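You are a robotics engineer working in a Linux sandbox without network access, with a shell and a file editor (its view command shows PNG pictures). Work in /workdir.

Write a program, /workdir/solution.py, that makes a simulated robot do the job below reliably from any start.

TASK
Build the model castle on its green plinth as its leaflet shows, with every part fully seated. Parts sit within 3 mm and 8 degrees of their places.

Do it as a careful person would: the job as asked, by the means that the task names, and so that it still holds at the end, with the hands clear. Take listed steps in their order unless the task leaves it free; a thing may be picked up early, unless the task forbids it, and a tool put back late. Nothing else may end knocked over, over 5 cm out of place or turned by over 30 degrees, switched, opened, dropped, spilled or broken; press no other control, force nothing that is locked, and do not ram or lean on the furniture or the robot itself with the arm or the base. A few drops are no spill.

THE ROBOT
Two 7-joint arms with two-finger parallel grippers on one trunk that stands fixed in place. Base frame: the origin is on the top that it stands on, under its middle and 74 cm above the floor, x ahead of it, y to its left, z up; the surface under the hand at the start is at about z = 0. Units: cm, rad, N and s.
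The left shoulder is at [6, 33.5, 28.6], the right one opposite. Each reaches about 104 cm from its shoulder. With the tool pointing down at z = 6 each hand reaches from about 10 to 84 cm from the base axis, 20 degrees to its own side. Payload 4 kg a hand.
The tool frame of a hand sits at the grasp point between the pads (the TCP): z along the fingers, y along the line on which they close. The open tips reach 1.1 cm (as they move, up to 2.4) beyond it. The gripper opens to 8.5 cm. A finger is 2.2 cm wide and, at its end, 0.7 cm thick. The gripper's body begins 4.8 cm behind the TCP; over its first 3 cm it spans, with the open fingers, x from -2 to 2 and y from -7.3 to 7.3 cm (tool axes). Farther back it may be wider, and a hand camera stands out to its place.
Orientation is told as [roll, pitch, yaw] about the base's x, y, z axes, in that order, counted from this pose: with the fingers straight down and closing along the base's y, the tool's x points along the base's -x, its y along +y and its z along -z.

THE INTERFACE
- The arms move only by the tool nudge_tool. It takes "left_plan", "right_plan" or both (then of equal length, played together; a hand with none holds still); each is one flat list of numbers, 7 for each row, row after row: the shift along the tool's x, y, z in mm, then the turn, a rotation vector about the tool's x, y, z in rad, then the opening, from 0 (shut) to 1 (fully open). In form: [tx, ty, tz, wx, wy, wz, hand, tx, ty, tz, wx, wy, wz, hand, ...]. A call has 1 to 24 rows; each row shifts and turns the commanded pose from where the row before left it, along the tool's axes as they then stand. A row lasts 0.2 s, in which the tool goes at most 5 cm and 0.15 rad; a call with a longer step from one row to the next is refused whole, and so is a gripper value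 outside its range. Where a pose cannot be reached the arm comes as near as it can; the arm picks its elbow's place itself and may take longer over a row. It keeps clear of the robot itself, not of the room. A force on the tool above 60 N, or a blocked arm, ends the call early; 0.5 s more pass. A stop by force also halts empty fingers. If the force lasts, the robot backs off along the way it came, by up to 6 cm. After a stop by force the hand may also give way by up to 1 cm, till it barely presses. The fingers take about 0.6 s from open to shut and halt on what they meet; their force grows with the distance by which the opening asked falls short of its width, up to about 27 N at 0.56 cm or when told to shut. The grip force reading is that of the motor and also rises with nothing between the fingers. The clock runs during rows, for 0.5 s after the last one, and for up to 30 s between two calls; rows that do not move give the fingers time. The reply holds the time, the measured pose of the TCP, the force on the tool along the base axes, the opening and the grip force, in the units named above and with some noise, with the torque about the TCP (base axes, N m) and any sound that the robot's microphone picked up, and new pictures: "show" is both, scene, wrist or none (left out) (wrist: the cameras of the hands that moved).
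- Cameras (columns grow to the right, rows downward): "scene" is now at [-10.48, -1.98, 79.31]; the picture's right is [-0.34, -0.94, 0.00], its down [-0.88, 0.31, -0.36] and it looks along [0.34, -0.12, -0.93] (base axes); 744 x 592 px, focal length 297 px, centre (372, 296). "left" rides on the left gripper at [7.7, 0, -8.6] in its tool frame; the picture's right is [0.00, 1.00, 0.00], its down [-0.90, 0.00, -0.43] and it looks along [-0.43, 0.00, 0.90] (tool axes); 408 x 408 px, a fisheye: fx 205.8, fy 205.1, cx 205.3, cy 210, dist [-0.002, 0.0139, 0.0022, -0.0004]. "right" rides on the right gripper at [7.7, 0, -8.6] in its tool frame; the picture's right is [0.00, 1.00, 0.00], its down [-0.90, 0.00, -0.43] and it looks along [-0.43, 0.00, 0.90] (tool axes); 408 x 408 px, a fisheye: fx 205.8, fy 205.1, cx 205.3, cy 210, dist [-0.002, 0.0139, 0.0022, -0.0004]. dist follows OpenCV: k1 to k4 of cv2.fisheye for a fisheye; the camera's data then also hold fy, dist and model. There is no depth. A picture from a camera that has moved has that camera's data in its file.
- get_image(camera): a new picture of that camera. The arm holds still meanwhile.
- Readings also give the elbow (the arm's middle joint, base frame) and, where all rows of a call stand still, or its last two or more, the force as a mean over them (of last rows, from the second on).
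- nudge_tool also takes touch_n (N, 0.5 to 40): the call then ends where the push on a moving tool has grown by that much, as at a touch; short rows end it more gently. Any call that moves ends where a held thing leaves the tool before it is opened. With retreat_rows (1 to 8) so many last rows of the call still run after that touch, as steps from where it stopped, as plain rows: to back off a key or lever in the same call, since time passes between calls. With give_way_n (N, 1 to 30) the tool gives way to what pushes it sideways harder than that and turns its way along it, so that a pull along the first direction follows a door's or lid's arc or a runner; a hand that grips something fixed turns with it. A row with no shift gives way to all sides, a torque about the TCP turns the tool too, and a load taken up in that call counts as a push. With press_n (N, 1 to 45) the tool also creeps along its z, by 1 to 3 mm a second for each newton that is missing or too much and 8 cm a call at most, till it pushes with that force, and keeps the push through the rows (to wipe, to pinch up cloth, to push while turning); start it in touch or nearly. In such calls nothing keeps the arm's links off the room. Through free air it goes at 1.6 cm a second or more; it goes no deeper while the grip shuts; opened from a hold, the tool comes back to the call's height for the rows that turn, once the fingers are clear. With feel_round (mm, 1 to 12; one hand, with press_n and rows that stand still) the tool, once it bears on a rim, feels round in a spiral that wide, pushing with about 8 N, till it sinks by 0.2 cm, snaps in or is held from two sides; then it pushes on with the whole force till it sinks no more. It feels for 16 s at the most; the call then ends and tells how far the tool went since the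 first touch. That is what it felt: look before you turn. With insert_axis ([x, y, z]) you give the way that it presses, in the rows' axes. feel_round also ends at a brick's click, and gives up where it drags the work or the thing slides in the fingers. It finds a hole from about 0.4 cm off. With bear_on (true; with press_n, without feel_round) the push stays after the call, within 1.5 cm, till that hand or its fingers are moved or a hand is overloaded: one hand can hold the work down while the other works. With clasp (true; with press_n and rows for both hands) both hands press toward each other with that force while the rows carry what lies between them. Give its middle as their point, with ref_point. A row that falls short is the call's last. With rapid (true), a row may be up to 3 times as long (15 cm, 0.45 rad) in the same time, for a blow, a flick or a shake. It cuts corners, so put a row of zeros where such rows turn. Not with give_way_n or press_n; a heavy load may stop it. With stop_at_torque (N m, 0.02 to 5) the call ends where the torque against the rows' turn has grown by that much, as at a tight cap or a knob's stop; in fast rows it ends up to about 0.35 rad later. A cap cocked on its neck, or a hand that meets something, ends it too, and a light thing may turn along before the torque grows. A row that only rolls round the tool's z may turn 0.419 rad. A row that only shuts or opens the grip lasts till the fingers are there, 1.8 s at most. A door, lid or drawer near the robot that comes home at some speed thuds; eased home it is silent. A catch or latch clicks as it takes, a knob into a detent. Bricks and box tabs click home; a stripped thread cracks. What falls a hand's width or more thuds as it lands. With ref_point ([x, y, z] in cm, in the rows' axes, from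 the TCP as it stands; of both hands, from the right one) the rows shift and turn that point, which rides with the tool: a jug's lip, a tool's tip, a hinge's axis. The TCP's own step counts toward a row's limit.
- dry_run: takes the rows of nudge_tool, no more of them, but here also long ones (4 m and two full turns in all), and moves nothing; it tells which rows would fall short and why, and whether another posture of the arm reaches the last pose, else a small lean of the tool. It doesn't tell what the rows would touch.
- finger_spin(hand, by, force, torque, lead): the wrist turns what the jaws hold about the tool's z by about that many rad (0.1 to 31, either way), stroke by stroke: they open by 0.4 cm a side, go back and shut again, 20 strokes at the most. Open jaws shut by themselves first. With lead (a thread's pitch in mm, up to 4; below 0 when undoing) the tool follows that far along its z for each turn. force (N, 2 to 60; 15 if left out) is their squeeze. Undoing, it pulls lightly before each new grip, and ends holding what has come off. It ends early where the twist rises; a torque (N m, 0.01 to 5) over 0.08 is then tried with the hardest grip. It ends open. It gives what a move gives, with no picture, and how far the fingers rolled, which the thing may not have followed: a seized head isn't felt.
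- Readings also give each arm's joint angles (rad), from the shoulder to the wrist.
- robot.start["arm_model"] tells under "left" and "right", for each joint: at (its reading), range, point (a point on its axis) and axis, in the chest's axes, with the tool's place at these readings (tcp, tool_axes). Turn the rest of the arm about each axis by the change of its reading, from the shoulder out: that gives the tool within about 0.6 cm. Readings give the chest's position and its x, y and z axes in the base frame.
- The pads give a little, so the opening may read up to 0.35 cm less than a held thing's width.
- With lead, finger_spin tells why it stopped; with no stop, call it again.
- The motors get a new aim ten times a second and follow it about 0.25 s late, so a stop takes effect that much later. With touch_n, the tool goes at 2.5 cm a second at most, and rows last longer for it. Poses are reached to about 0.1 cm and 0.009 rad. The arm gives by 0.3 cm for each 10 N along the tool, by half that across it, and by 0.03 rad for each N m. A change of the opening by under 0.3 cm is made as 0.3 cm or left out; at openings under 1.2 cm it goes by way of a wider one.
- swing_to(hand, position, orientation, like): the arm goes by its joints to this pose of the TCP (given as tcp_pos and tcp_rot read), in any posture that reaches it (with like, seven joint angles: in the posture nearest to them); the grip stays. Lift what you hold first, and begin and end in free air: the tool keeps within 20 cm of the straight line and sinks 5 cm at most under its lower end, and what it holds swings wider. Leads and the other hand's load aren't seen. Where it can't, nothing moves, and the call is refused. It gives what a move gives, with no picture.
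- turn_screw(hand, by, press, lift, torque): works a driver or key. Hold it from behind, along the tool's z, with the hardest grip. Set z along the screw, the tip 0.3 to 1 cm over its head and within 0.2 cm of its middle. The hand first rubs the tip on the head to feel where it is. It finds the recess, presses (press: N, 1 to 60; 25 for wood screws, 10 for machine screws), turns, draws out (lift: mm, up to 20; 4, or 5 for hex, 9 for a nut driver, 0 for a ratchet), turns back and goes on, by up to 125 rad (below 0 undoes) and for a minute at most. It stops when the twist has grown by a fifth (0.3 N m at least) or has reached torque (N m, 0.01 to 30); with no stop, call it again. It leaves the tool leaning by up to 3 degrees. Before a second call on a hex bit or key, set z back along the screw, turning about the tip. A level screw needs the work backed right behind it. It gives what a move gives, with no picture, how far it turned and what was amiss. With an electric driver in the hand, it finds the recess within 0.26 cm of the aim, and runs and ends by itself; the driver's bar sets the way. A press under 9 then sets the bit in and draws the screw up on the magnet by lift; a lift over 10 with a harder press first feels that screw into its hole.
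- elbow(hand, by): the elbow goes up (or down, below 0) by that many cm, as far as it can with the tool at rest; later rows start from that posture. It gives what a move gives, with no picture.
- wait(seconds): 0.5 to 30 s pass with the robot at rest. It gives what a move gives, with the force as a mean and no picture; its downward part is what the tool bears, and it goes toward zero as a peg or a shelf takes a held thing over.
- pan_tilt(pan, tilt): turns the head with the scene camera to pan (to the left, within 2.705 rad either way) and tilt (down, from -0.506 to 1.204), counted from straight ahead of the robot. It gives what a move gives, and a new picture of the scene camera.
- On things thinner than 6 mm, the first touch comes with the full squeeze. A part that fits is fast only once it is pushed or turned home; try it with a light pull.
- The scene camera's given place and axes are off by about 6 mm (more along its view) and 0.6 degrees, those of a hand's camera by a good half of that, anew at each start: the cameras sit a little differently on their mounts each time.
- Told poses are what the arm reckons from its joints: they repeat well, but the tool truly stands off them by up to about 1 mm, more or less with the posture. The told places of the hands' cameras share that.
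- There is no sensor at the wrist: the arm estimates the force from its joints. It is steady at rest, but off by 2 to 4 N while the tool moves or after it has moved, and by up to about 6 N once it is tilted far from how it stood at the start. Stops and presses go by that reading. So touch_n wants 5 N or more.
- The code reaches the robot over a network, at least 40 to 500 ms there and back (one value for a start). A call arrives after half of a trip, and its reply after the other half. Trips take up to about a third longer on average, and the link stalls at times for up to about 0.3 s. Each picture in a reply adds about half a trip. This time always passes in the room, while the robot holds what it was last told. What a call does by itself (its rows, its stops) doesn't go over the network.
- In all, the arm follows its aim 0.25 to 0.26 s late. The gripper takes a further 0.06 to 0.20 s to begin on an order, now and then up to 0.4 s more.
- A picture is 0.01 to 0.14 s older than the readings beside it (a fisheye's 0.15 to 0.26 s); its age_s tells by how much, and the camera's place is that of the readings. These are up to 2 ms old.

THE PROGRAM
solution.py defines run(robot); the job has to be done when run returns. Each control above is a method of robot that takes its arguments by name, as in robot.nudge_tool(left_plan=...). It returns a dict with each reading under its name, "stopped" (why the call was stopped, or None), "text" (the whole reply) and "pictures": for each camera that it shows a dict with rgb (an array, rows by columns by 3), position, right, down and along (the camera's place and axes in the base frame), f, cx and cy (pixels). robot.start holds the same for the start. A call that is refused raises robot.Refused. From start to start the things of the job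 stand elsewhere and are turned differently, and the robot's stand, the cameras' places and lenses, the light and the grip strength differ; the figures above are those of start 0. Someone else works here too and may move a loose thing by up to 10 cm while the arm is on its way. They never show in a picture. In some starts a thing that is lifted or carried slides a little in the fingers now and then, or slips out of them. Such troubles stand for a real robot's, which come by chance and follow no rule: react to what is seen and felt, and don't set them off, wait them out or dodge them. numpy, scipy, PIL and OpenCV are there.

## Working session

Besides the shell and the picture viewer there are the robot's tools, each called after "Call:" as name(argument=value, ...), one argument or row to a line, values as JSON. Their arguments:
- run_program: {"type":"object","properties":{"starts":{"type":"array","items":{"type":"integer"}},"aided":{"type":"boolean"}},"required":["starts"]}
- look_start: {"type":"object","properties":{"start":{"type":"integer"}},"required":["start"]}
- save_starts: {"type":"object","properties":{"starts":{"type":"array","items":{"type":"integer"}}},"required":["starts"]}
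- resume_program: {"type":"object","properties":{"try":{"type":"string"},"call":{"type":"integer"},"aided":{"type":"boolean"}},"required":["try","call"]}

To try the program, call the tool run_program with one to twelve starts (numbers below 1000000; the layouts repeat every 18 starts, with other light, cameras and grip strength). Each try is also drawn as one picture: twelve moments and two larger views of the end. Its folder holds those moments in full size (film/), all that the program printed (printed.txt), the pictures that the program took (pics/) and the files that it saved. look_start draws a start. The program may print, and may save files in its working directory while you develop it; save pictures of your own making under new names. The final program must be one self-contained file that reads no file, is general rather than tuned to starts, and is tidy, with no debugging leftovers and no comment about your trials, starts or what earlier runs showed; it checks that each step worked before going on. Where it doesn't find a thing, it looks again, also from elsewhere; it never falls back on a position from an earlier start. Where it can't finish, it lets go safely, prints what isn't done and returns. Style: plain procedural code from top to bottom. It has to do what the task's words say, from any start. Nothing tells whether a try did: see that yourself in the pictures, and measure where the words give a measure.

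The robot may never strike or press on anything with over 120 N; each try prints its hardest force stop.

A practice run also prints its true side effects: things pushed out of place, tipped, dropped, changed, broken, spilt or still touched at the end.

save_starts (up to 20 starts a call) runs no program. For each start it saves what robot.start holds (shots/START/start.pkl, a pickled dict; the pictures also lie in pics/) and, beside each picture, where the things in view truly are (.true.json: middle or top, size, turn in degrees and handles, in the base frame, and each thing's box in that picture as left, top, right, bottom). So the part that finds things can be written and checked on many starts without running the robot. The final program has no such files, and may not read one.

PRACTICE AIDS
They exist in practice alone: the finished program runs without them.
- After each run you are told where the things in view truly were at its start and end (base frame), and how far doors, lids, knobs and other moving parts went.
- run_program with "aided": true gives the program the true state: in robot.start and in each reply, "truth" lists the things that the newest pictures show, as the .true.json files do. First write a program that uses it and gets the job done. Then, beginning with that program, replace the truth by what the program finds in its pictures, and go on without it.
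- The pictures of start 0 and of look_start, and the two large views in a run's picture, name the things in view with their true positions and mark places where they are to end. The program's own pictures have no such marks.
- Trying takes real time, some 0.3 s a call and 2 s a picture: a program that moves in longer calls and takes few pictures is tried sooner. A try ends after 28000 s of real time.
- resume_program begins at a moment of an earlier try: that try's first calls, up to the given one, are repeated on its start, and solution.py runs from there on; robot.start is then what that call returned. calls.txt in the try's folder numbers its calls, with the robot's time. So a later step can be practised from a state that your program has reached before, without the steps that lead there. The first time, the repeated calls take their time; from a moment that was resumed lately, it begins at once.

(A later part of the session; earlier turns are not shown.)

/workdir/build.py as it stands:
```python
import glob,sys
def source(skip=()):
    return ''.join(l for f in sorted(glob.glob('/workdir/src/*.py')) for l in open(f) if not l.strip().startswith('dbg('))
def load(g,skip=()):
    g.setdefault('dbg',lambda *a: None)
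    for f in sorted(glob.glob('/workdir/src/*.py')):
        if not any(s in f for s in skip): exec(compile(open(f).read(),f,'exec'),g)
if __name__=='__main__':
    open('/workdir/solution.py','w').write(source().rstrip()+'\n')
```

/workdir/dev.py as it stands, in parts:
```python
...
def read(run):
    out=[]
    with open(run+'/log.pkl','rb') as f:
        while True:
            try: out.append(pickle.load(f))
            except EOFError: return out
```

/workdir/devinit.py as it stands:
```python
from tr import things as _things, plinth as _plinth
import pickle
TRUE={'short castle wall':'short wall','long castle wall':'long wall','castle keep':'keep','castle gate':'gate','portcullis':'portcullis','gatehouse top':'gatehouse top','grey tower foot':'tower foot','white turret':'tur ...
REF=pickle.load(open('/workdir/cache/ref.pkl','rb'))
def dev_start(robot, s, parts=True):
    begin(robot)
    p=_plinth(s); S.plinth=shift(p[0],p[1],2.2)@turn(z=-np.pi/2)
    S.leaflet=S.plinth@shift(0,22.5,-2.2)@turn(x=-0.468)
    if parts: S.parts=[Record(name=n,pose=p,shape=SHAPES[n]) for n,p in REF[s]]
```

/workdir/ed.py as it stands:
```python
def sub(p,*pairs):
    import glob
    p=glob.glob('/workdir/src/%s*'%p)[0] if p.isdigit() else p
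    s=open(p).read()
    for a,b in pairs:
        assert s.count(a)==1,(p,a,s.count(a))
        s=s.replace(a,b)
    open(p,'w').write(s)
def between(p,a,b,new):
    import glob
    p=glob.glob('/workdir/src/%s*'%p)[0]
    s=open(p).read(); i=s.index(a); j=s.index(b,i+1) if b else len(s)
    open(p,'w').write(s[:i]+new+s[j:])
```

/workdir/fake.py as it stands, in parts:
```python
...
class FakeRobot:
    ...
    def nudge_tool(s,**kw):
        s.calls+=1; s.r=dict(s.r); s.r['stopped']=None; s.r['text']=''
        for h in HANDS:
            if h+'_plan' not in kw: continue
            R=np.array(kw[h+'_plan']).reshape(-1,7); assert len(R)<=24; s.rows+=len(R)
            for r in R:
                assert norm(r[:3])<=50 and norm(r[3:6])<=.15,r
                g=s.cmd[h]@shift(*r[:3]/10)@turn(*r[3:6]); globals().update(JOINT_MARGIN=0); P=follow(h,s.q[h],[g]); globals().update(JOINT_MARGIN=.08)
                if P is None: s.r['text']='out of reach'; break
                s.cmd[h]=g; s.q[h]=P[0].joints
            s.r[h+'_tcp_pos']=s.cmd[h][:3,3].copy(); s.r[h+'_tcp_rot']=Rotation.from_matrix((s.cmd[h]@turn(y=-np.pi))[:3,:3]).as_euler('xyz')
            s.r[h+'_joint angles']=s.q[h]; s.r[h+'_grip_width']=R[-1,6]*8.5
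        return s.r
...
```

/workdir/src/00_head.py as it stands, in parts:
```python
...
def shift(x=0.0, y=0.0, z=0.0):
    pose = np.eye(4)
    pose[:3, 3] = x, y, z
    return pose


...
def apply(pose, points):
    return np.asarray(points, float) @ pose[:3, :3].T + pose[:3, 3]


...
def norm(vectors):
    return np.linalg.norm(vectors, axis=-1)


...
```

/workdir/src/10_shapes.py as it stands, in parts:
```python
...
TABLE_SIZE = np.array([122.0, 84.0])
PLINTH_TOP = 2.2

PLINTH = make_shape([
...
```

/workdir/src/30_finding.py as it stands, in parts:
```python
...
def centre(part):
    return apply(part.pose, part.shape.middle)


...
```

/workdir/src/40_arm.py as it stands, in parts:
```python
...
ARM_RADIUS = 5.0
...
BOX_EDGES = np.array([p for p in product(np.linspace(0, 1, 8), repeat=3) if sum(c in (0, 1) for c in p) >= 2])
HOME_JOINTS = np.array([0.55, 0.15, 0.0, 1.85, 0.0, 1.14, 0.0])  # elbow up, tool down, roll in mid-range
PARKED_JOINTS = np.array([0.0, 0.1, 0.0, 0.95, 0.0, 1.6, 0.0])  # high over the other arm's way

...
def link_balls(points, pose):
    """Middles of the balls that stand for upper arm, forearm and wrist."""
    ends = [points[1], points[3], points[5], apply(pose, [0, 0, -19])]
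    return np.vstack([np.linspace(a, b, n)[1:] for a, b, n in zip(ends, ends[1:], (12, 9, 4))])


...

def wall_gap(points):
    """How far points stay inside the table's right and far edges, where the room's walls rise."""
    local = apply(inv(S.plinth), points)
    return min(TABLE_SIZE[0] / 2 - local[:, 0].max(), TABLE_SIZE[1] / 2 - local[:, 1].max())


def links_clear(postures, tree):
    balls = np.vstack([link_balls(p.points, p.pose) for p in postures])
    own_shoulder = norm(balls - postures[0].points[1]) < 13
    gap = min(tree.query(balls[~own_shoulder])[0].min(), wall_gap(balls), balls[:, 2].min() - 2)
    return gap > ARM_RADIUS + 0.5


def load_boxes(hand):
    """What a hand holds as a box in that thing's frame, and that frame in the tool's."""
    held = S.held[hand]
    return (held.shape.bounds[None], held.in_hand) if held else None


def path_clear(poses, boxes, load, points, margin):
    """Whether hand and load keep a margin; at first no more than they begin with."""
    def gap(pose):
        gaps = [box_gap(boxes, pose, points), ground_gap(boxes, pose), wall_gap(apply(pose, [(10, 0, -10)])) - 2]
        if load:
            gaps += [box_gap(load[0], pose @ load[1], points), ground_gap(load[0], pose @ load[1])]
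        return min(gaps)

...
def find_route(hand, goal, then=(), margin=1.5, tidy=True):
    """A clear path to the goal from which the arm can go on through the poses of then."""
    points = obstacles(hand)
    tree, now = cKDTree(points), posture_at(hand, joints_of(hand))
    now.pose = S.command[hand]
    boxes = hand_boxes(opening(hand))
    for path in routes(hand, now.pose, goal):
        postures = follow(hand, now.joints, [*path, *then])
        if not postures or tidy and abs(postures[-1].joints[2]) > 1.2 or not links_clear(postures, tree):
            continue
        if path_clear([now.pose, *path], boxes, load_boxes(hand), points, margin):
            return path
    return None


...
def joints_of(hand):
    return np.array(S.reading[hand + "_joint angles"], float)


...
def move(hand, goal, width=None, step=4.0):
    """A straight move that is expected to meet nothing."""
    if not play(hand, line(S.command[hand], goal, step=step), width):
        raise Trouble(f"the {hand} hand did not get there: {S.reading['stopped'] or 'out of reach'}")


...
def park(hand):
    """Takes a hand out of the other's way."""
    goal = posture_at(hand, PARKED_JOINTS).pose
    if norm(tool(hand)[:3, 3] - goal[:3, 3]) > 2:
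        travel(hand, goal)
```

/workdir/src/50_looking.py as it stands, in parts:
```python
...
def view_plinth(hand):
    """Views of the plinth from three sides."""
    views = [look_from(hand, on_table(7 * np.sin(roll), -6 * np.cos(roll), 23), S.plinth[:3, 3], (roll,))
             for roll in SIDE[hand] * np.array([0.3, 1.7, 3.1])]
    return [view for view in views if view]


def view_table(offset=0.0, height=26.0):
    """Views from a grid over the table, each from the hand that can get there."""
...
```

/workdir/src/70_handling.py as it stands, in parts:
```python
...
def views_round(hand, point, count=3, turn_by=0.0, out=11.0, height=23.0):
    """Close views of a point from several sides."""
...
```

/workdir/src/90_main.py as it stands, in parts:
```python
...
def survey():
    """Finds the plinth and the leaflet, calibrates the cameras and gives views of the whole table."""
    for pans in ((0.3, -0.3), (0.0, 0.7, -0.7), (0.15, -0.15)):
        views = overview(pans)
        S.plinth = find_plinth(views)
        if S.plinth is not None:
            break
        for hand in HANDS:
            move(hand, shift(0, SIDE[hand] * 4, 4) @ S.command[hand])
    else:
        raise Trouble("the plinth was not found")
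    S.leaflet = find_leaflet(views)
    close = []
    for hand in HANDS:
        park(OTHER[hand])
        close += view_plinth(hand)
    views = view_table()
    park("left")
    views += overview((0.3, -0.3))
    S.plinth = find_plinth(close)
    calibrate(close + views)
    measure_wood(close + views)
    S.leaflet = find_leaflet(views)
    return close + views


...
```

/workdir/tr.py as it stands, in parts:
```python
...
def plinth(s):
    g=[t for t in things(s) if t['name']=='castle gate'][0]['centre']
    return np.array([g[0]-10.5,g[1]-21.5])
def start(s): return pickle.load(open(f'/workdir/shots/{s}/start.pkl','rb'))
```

View /workdir/v/a.png

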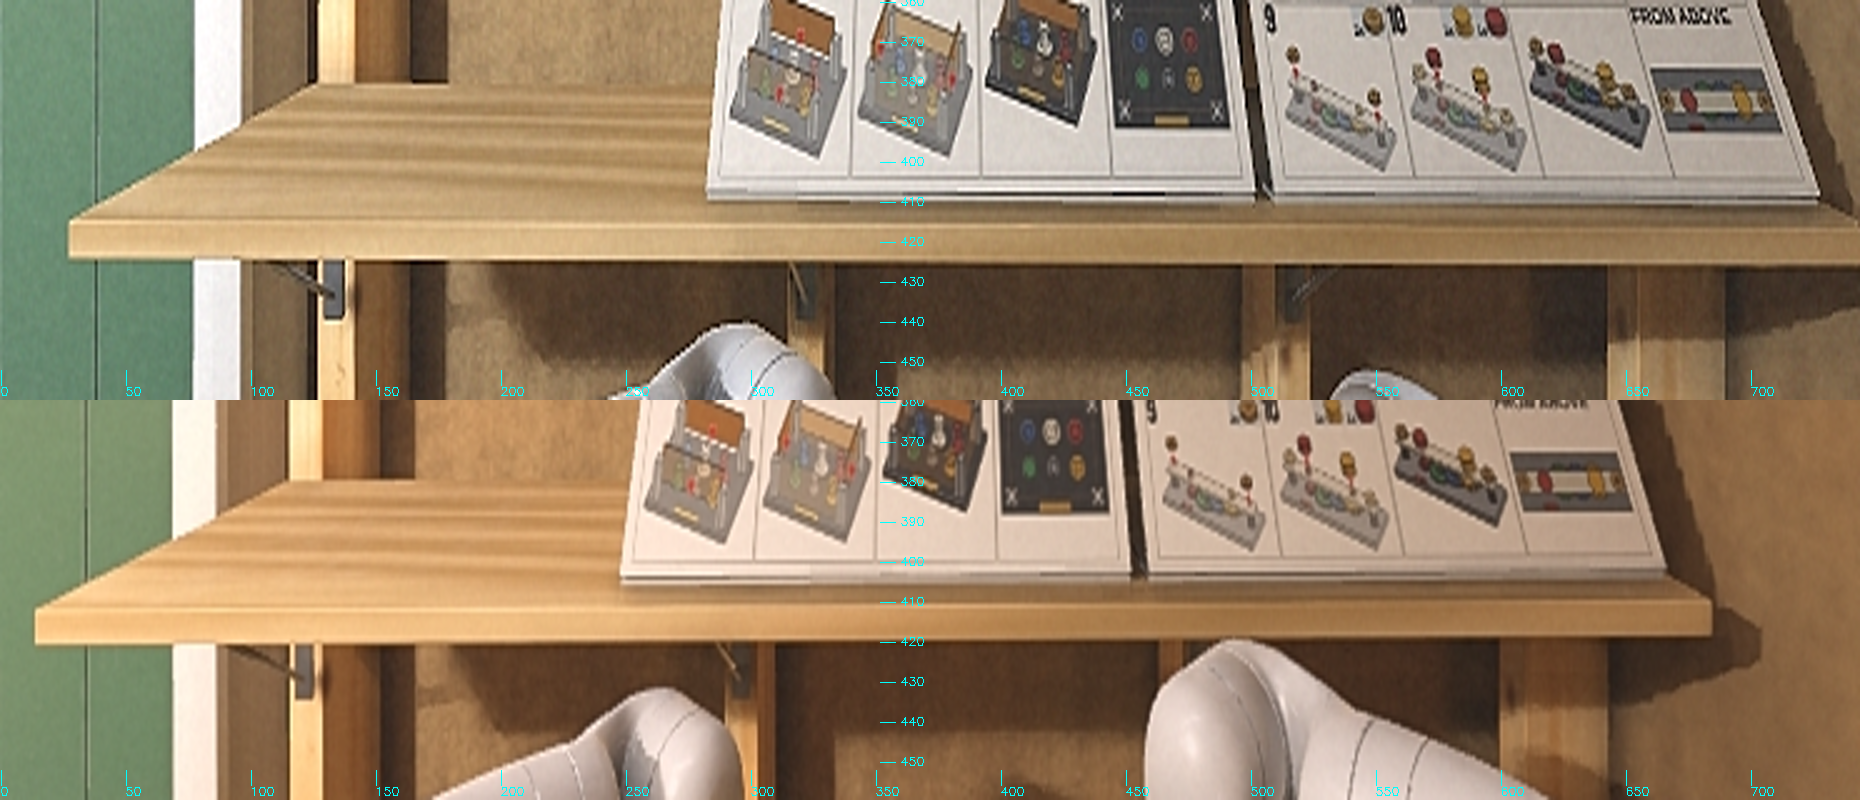

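```bash
cd /workdir && python3 - <<'E'
from ed import *
sub('10',("PLINTH_TOP = 2.2\n","SHELF_FRONT, SHELF_UNDERSIDE = 20.5, 65.5  # a wall shelf hangs over the table behind the plinth\nPLINTH_TOP = 2.2\n"))
sub('40',("np.array([0.0, 0.1, 0.0, 0.95, 0.0, 1.6, 0.0])","np.array([0.0, -0.25, 0.0, 1.2, 0.0, 1.7, 0.0])"),
("wall_gap(apply(pose, [(10, 0, -10)])) - 2]","wall_gap(apply(pose, HAND_POINTS)) - 2]"),
("HOME_JOINTS = ","HAND_POINTS = np.array([(9, 0, -12), (9, 0, -8), (0, 6, -6), (0, -6, -6), (0, 4, 1), (0, -4, 1)])\nHOME_JOINTS = "),
("not links_clear(postures, tree):","not links_clear(postures, tree, now):"))
between('40','def wall_gap(','def load_boxes(','''def wall_gap(points):
    """How far points stay from the shelf, and inside the table's right and far edges, where walls rise."""
    u, v, _ = apply(inv(S.plinth), points).T
    shelf = np.hypot(np.maximum(SHELF_FRONT - v, 0), np.maximum(SHELF_UNDERSIDE - points[:, 2], 0))
    return min(TABLE_SIZE[0] / 2 - u.max(), TABLE_SIZE[1] / 2 - v.max(), shelf.min())


def links_gap(postures, tree):
    balls = np.vstack([link_balls(p.points, p.pose) for p in postures])
    own_shoulder = norm(balls - postures[0].points[1]) < 13
    return min(tree.query(balls[~own_shoulder])[0].min(), wall_gap(balls), balls[:, 2].min() - 2) - ARM_RADIUS


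def links_clear(postures, tree, start=None):
    """Whether an arm keeps a margin in its postures; at first no more than it has at the start."""
    first = min(links_gap([start], tree) - 0.1, 0.5) if start else 0.5
    return links_gap(postures[:3], tree) > first and links_gap(postures[3:] or postures[-1:], tree) > 0.5


''')
sub('90',("move(hand, shift(0, SIDE[hand] * 4, 4) @ S.command[hand])","move(hand, shift(-4, SIDE[hand] * 4) @ S.command[hand])"))
E
cat > t3.py <<'E'
from devrun import *
import devrun as D, sys
exec(open('fake.py').read().replace('globals().update','D.__dict__.update'))
D.dbg=lambda *a,**k:None
D.photograph=lambda c: Record(camera=c)
for s in map(int,sys.argv[1:]):
    r=FakeRobot(s); D.dev_start(r,s); out=[]; t=time.time()
    try:
        n=0
        for h in HANDS: park(OTHER[h]); n+=len(view_plinth(h))
        n2=len(view_table()); out+=[n,n2]
        for p in S.parts[::2]:
            for h in HANDS: out.append(len(views_round(h,centre(p))))
        for h in HANDS: park(h)
    except Trouble as e: out.append(str(e))
    print(s,S.plinth[:2,3].round(),out,joints_of('left').round(1)[[0,2]],joints_of('right').round(1)[[0,2]],r.rows,getattr(r,'swings',0),round(time.time()-t),flush=True)
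E
python3 t3.py 0 1 2 3 4 5 6 7 8 > /tmp/a.txt & python3 t3.py 9 10 11 12 13 14 15 16 17; wait; cat /tmp/a.txt
```

```text
9 [26.  6.] [4, 38, 3, 3, 2, 3, 3, 3, 2, 2, 3, 3, 3, 3, 3, 2, 3, 3] [-0.6 -0.3] [1.2 0.5] 1657 3 19
10 [30. -8.] [6, 40, 3, 3, 3, 3, 3, 3, 3, 2, 3, 3, 3, 3, 0, 2, 0, 3] [-1.  -0.5] [0.1 0.1] 1429 0 39
11 [30.  2.] [3, 39, 3, 3, 2, 3, 3, 3, 3, 3, 3, 3, 3, 2, 3, 3, 3, 3] [-0.4 -0.2] [1.5 0.5] 1657 1 19
12 [26. -4.] [6, 36, 0, 3, 3, 2, 3, 3, 3, 3, 3, 3, 3, 3, 3, 3, 2, 3] [-0.2 -0.1] [1.1 0.5] 1710 0 46
13 [30. 12.] [5, 39, 3, 3, 3, 3, 3, 3, 3, 3, 3, 1, 3, 3, 0, 3, 3, 3] [-0.4 -0.2] [0.2 0.1] 1492 3 41
14 [30.  2.] [6, 38, 3, 3, 2, 3, 3, 3, 3, 3, 3, 3, 3, 3, 3, 3, 3, 3] [-0.5 -0.3] [1.6 0.5] 1777 0 25
15 [30. 12.] [6, 40, 3, 3, 3, 3, 3, 3, 3, 2, 3, 1, 3, 3, 3, 3, 3, 3] [0.2 0.1] [0.6 0.3] 1648 3 21
16 [30.  2.] [6, 39, 3, 3, 3, 3, 3, 3, 3, 3, 3, 3, 3, 3, 3, 3, 3, 3] [-0.5 -0.3] [0.5 0.2] 1801 0 14
17 [30. 12.] [6, 40, 3, 3, 3, 3, 3, 3, 2, 2, 3, 1, 3, 3, 3, 2, 3, 3] [-0.4 -0.2] [0.7 0.3] 1625 2 22
0 [30. -8.] [3, 40, 3, 3, 3, 3, 3, 3, 3, 2, 3, 3, 3, 3, 3, 3, 2, 3] [-0.5 -0.2] [-0.4 -0.2] 1711 1 32
1 [30. -4.] [4, 40, 3, 3, 3, 3, 3, 3, 3, 3, 3, 3, 3, 2, 3, 3, 2, 3] [0.2 0.1] [0.3 0.2] 1685 0 43
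2 [30.  2.] [6, 39, 3, 3, 3, 3, 3, 3, 3, 3, 3, 3, 3, 3, 3, 3, 3, 3] [-0.3 -0.1] [1.5 0.5] 1730 0 18
3 [30.  2.] [6, 39, 3, 3, 2, 3, 3, 3, 3, 2, 3, 2, 3, 3, 2, 3, 3, 3] [-0.5 -0.3] [0.3 0.2] 1700 0 21
4 [30. 12.] [6, 40, 3, 3, 3, 3, 3, 3, 2, 2, 3, 1, 3, 2, 3, 3, 3, 3] [-0.6 -0.3] [0.7 0.3] 1677 3 22
5 [30. -4.] [6, 40, 3, 3, 1, 2, 3, 3, 3, 3, 3, 2, 3, 3, 2, 3, 2, 3] [0.4 0.2] [0.7 0.3] 1819 1 21
6 [26.  2.] [6, 36, 3, 3, 2, 2, 3, 3, 3, 3, 3, 3, 3, 2, 0, 3, 0, 3] [-1.4 -0.5] [1.3 0.5] 1660 0 62
7 [26. 12.] [6, 36, 0, 3, 2, 2, 3, 3, 3, 3, 3, 2, 3, 2, 3, 3, 3, 3] [-0.6 -0.3] [0.5 0.3] 1637 2 45
8 [26. 16.] [6, 37, 3, 3, 3, 3, 3, 3, 3, 2, 2, 1, 3, 2, 3, 3, 3, 3] [0.8 0.4] [0.3 0.1] 1729 3 21
```

```bash
cd /workdir; ls; wc -l src/*.py
```

```text
__pycache__
build.py
cache
cam.py
dev.py
devinit.py
devrun.py
devsol.py
ed.py
fake.py
findtest.py
fitplinth.py
kin.py
meas.py
mont.py
mot.py
o1
o2
ov.py
pics
plantest.py
refpose.py
runs
shots
solution.py
src
start0
summ.py
survey_exp.py
sv.py
t1.py
t2.py
t3.py
tr.py
v
   89 src/00_head.py
  184 src/10_shapes.py
  195 src/20_edges.py
  298 src/30_finding.py
  347 src/40_arm.py
  105 src/50_looking.py
  214 src/60_planning.py
  364 src/70_handling.py
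  122 src/90_main.py
 1918 total
```

```bash
cd /workdir; cat src/00_head.py src/10_shapes.py
```

```text
"""Builds the model castle on its plinth, step by step as the leaflet shows.

Lengths are in cm, angles in rad, poses are 4 x 4 matrices in the base frame.
"""
from collections import Counter
from functools import cache
from itertools import islice, product
from types import SimpleNamespace as Record

import cv2
import numpy as np
from scipy import ndimage
from scipy.optimize import LinearConstraint, linprog, milp
from scipy.spatial import cKDTree
from scipy.spatial.transform import Rotation

HANDS = ("left", "right")
OTHER = {"left": "right", "right": "left"}
SIDE = {"left": 1, "right": -1}
UP = np.array([0.0, 0.0, 1.0])

S = Record()  # the robot and all that is known about the room


class Trouble(Exception):
    """A step did not go as planned."""


# ---------------------------------------------------------------- poses

def shift(x=0.0, y=0.0, z=0.0):
    pose = np.eye(4)
    pose[:3, 3] = x, y, z
    return pose


def turn(x=0.0, y=0.0, z=0.0):
    pose = np.eye(4)
    pose[:3, :3] = cv2.Rodrigues(np.array([x, y, z], float))[0]
    return pose


def frame(x_axis, y_axis, z_axis, origin):
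    pose = np.eye(4)
    pose[:3] = np.array([x_axis, y_axis, z_axis, origin]).T
    return pose


def inv(pose):
    return frame(*pose[:3, :3], -pose[:3, 3] @ pose[:3, :3])


def apply(pose, points):
    return np.asarray(points, float) @ pose[:3, :3].T + pose[:3, 3]


def rotvec(pose):
    return Rotation.from_matrix(pose[:3, :3]).as_rotvec()


def norm(vectors):
    return np.linalg.norm(vectors, axis=-1)


def unit(vectors):
    return vectors / (norm(vectors)[..., None] + 1e-12)


def wrap(angle, period=2 * np.pi):
    return (angle + period / 2) % period - period / 2


def swing(a, b):
    """The rotation vector of the shortest turn from direction a to direction b."""
    axis = np.cross(a, b)
    if norm(axis) < 1e-6 and a @ b < 0:
        axis = np.cross(a, [0.6, 0.7, 0.4]) * 1e-6
    return unit(axis) * np.arctan2(norm(axis), a @ b)


def turned(pose, vector):
    """The pose turned about its own origin by a rotation vector in base axes."""
    return shift(*pose[:3, 3]) @ turn(*vector) @ shift(*-pose[:3, 3]) @ pose


def pointing_down(position, yaw=0.0):
    return shift(*position) @ turn(z=yaw) @ turn(y=np.pi)


# ---------------------------------------------------------------- shapes
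# A shape is made of solids that are added or cut away in turn. Its origin is the middle of its
# underside. A solid is a square or round column, given by its levels: (z, length, width).

VOXEL = 0.1


def column(*levels, at=(0, 0), round=False, cut=False, pose=np.eye(4)):
    return Record(levels=np.array(levels, float), pose=shift(*at) @ pose, round=round, cut=cut)


def block(length, width, bottom, top, **options):
    return column((bottom, length, width), (top, length, width), **options)


def drum(*levels, **options):
    return column(*[(z, diameter, diameter) for z, diameter in levels], round=True, **options)


def merlons(places, length, width, bottom, rows=(0,), height=0.6):
    return [block(length, width, bottom, bottom + height, at=(x, y)) for x in places for y in rows]


def inside(solids, points):
    result = np.zeros(points.shape[:-1], bool)
    for solid in solids:
        x, y, z = np.moveaxis(apply(inv(solid.pose), points), -1, 0)
        heights, lengths, widths = solid.levels.T
        u, v = 2 * x / np.interp(z, heights, lengths), 2 * y / np.interp(z, heights, widths)
        within = np.hypot(u, v) if solid.round else np.maximum(abs(u), abs(v))
        result[(within < 1) & (z > heights[0]) & (z < heights[-1])] = not solid.cut
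    return result


def sharp_edges(solids, step):
    """Points along the real edges of a shape, with each edge's direction and its way out."""
    ends = []
    for solid in solids:
        if solid.round:
            angles = np.linspace(0, 2 * np.pi, max(8, int(np.pi * solid.levels[:, 1].max() / step)) + 1)
            outline = np.c_[np.cos(angles), np.sin(angles)] / (1 + np.cos(angles[1] / 2)) * 2
        else:
            outline = np.array([(1, 1), (-1, 1), (-1, -1), (1, -1), (1, 1)])
        rings = [apply(solid.pose, np.c_[outline * size / 2, np.full(len(outline), z)]) for z, *size in solid.levels]
        ends += [pair for ring in rings for pair in zip(ring, ring[1:])]
        if not solid.round:
            ends += [pair for low, high in zip(rings, rings[1:]) for pair in zip(low[1:], high[1:])]
    points, along = [], []
    for a, b in ends:
        if norm(b - a) > 0.12:
            count = max(1, round(norm(b - a) / step))
            points += [a + (b - a) * (k + 0.5) / count for k in range(count)]
            along += [unit(b - a)] * count
    points, along = np.array(points), np.array(along)
    across = unit(np.cross(along, [0.31, 0.52, 0.8]))
    angles = np.linspace(0, 2 * np.pi, 24, endpoint=False)[:, None, None]
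    probes = np.cos(angles) * across + np.sin(angles) * np.cross(along, across)
    filled = inside(solids, points + 0.08 * probes)
    share, out = filled.mean(0), -unit((probes * filled[..., None]).sum(0))
    real = (share > 0.05) & (share < 0.95) & (abs(share - 0.5) > 0.07)
    real[[pair[1] for pair in cKDTree(points).query_pairs(0.03)]] = False
    return points[real], along[real], out[real]


def round_sides(solids, step):
    """Heights on the round solids that stand on the shape's axis, with radius and its slope."""
    sides = []
    for solid in solids:
        if solid.round and not solid.cut and np.allclose(solid.pose, np.eye(4)):
            for (z0, d0, _), (z1, d1, _) in zip(solid.levels, solid.levels[1:]):
                count = round((z1 - z0) / step)
                sides += [(z0 + (z1 - z0) * s, (d0 + (d1 - d0) * s) / 2, (d1 - d0) / (z1 - z0) / 2)
                          for s in (np.arange(count) + 0.5) / max(count, 1)]
    return np.array(sides).reshape(-1, 3)


def make_shape(solids, step=0.3, **facts):
    corners = np.vstack([apply(s.pose, [(length / 2 * x, width / 2 * y, z) for x in (-1, 1) for y in (-1, 1)])
                         for s in solids if not s.cut for z, length, width in s.levels])
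    bounds = np.c_[corners.min(0), corners.max(0)]
    cells = np.stack(np.meshgrid(*[np.arange(a - VOXEL / 2, b + VOXEL, VOXEL) for a, b in bounds], indexing="ij"), -1)
    voxels = inside(solids, cells.astype(np.float32))
    surface = cells[voxels & ~ndimage.binary_erosion(voxels)]
    skin = surface[np.unique(np.round(surface / 0.4), axis=0, return_index=True)[1]]
    edges = sharp_edges(solids, step)
    return Record(solids=solids, bounds=bounds, middle=bounds.mean(1), voxels=voxels, edges=edges,
                  sides=round_sides(solids, step), skin=np.vstack([skin, edges[0]]), **facts)


def wall(length, count):
    merlon = length / (2 * count - 1)
    return [block(length - 0.3, 1.2, 0, 0.6), block(length, 1.2, 0.6, 4.0),
            *merlons(np.linspace(merlon - length, length - merlon, count) / 2, merlon, 1.2, 4.0)]


def boss(bottom, **options):
    return drum((bottom, 3.1), (bottom + 0.65, 3.1), (bottom + 0.8, 2.8), **options)


ROUND = 24  # the turns that stand for a round part's symmetry
BOARD_MIDDLE, BOARD_SIZE, BOARD_TOP = np.array([0.0, 3.0]), np.array([76.0, 31.0]), 0.9
TABLE_SIZE = np.array([122.0, 84.0])
SHELF_FRONT, SHELF_UNDERSIDE = 20.5, 65.5  # a wall shelf hangs over the table behind the plinth
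PLINTH_TOP = 2.2

PLINTH = make_shape([
    block(23, 15, -1.3, 0),
    block(16.88, 1.28, -0.6, 0, at=(0, 5.1), cut=True), block(4.08, 4.08, -0.6, 0, at=(0, 1.2), cut=True),
    block(11.08, 1.68, -0.6, 0, at=(0, -3.6), cut=True),
    *[block(1.28, 4.88, -0.6, 0, at=(x, 1.6), cut=True) for x in (-8, 8)],
    *[boss(0, at=(x, -3.6)) for x in (-8, 8)]], step=0.4)

LEAFLET = make_shape([block(42, 0.1, 0, 30.2)], step=1.0)
LEAFLET_LEAN = 0.468

# The ways in which a part can rest, as turns from upright.
UPRIGHT, ON_FACE, ON_END, ON_HEAD = np.eye(4), turn(x=np.pi / 2), turn(y=np.pi / 2), turn(x=np.pi)
X, Y, Z = range(3)

# turns: how many times a part looks the same in a full turn; pinches: axes and widths to hold it by.
SHAPES = {
    "short wall": make_shape(
        wall(5.1, 4), colour="grey", turns=2,
        rests=(UPRIGHT, ON_FACE, ON_END, ON_HEAD), pinches=((Y, 1.2), (X, 5.1), (Z, 4.6))),
    "long wall": make_shape(
        wall(17.1, 10), colour="grey", turns=2, rests=(UPRIGHT, ON_FACE, ON_HEAD), pinches=((Y, 1.2), (Z, 4.6))),
    "keep": make_shape(
        [block(4, 4, 0, 7.4), column((7.4, 3, 3), (8.05, 3, 3), (8.2, 2.7, 2.7)),
         *[block(0.4, 0.1, 4.65, 6.15, cut=True, pose=turn(z=k * np.pi / 2) @ shift(y=1.95)) for k in range(4)]],
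        colour="grey", turns=4, rests=(UPRIGHT, ON_FACE, ON_HEAD), pinches=((Y, 4.0),)),
    "gate": make_shape(
        [block(11, 1.6, 0, 6), *merlons((-5.17, -3.9, 3.9, 5.17), 0.66, 1.6, 6),
         block(3.3, 1.6, 0, 2.55, cut=True), block(4.3, 0.5, 0, 6, cut=True),
         drum((-0.8, 3.3), (0.8, 3.3), cut=True, pose=shift(z=2.55) @ turn(x=np.pi / 2))],
        colour="grey", turns=2, rests=(UPRIGHT, ON_FACE), pinches=((Y, 1.6), (Z, 6.6))),
    "portcullis": make_shape(
        [block(4.2, 0.4, 0, 7.3), *[block(0.35, 0.4, 0, 0.5, at=(x, 0), cut=True) for x in np.arange(-2.5, 3) * 0.65]],
        colour="black", turns=2, rests=(UPRIGHT, ON_FACE), pinches=((Y, 0.4), (X, 4.2))),
    "gatehouse top": make_shape(
        [block(6.2, 2.6, 0, 2.5), *merlons(np.linspace(-2.77, 2.77, 5), 0.66, 0.5, 2.5, rows=(-1.05, 1.05)),
         block(6.2, 1.7, 0, 0.8, cut=True), block(4.3, 0.5, 0.8, 2.2, cut=True)],
        colour="white", turns=2, rests=(UPRIGHT, ON_FACE, ON_END, ON_HEAD), pinches=((X, 6.2), (Y, 2.6), (Z, 3.1))),
    "tower foot": make_shape(
        [drum((0, 4.4), (3.6, 4.4)), boss(3.6), drum((0, 3.16), (3, 3.16), cut=True)],
        colour="grey", turns=ROUND, rests=(UPRIGHT, ON_FACE, ON_HEAD), pinches=((Y, 4.4),)),
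    "turret": make_shape(
        [drum((0, 4.4), (2.8, 4.4), (3.2, 5), (3.6, 5)), boss(3.6), drum((0, 3.16), (3, 3.16), cut=True)],
        colour="white", turns=ROUND, rests=(UPRIGHT, ON_FACE, ON_HEAD), pinches=((Y, 5.0), (Y, 4.4))),
    "roof": make_shape(
        [drum((0, 4.8), (1, 4.8), (4.2, 0.1)), drum((0, 3.16), (0.9, 3.16), cut=True)],
        colour="blue", turns=ROUND, rests=(UPRIGHT, turn(x=2.2)), pinches=((Y, 4.8),)),
    "battlement": make_shape(
        [block(4.6, 4.6, 0, 1.3), *merlons((-1.97, -0.66, 0.66, 1.97), 0.66, 0.66, 1.3, rows=(-1.97, 1.97)),
         *merlons((-1.97, 1.97), 0.66, 0.66, 1.3, rows=(-0.66, 0.66)), drum((1.3, 1.2), (2.7, 1.2)),
         drum((1.2, 0.6), (2.7, 0.6), cut=True), block(3.1, 3.1, 0, 0.8, cut=True)],
        colour="white", turns=4, rests=(UPRIGHT, ON_FACE, turn(x=2.75)), pinches=((Y, 4.6),)),
    "flag": make_shape(
        [drum((0, 0.5), (5.3, 0.5)),
         column((0.2, 1.4, 0.1), (2.15, 0.05, 0.1), pose=shift(z=4.6) @ turn(y=np.pi / 2))],
        step=0.2, colour="red", turns=1, rests=(UPRIGHT, ON_FACE), pinches=((Y, 0.5), (X, 0.5))),
}

# Parts that can't stand alone begin in holders.
HOLDERS = {"portcullis": make_shape([block(3.2, 1.6, 0, 1.3)]), "flag": make_shape([block(2.2, 2.2, 0, 1.5)])}

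# The leaflet's steps in their order: the part, the earlier step that it goes on (None for the plinth),
# where its underside sits on that, and how far it slides into or over it.
STEPS = [
    ("short wall", None, shift(-8, 1.6, -0.6) @ turn(z=np.pi / 2), 0.6),
    ("short wall", None, shift(8, 1.6, -0.6) @ turn(z=np.pi / 2), 0.6),
    ("long wall", None, shift(0, 5.1, -0.6), 0.6),
    ("keep", None, shift(0, 1.2, -0.6), 0.6),
    ("gate", None, shift(0, -3.6, -0.6), 0.6),
    ("portcullis", 4, shift(), 6.0),
    ("gatehouse top", 4, shift(z=5.2), 2.1),
    ("tower foot", None, shift(-8, -3.6, 0), 0.8),
    ("tower foot", None, shift(8, -3.6, 0), 0.8),
    ("turret", 7, shift(z=3.6), 0.8),
    ("turret", 8, shift(z=3.6), 0.8),
    ("roof", 9, shift(z=3.6), 0.8),
    ("roof", 10, shift(z=3.6), 0.8),
    ("battlement", 3, shift(z=7.4), 0.8),
    ("flag", 13, shift(z=1.2), 1.5),
]
```

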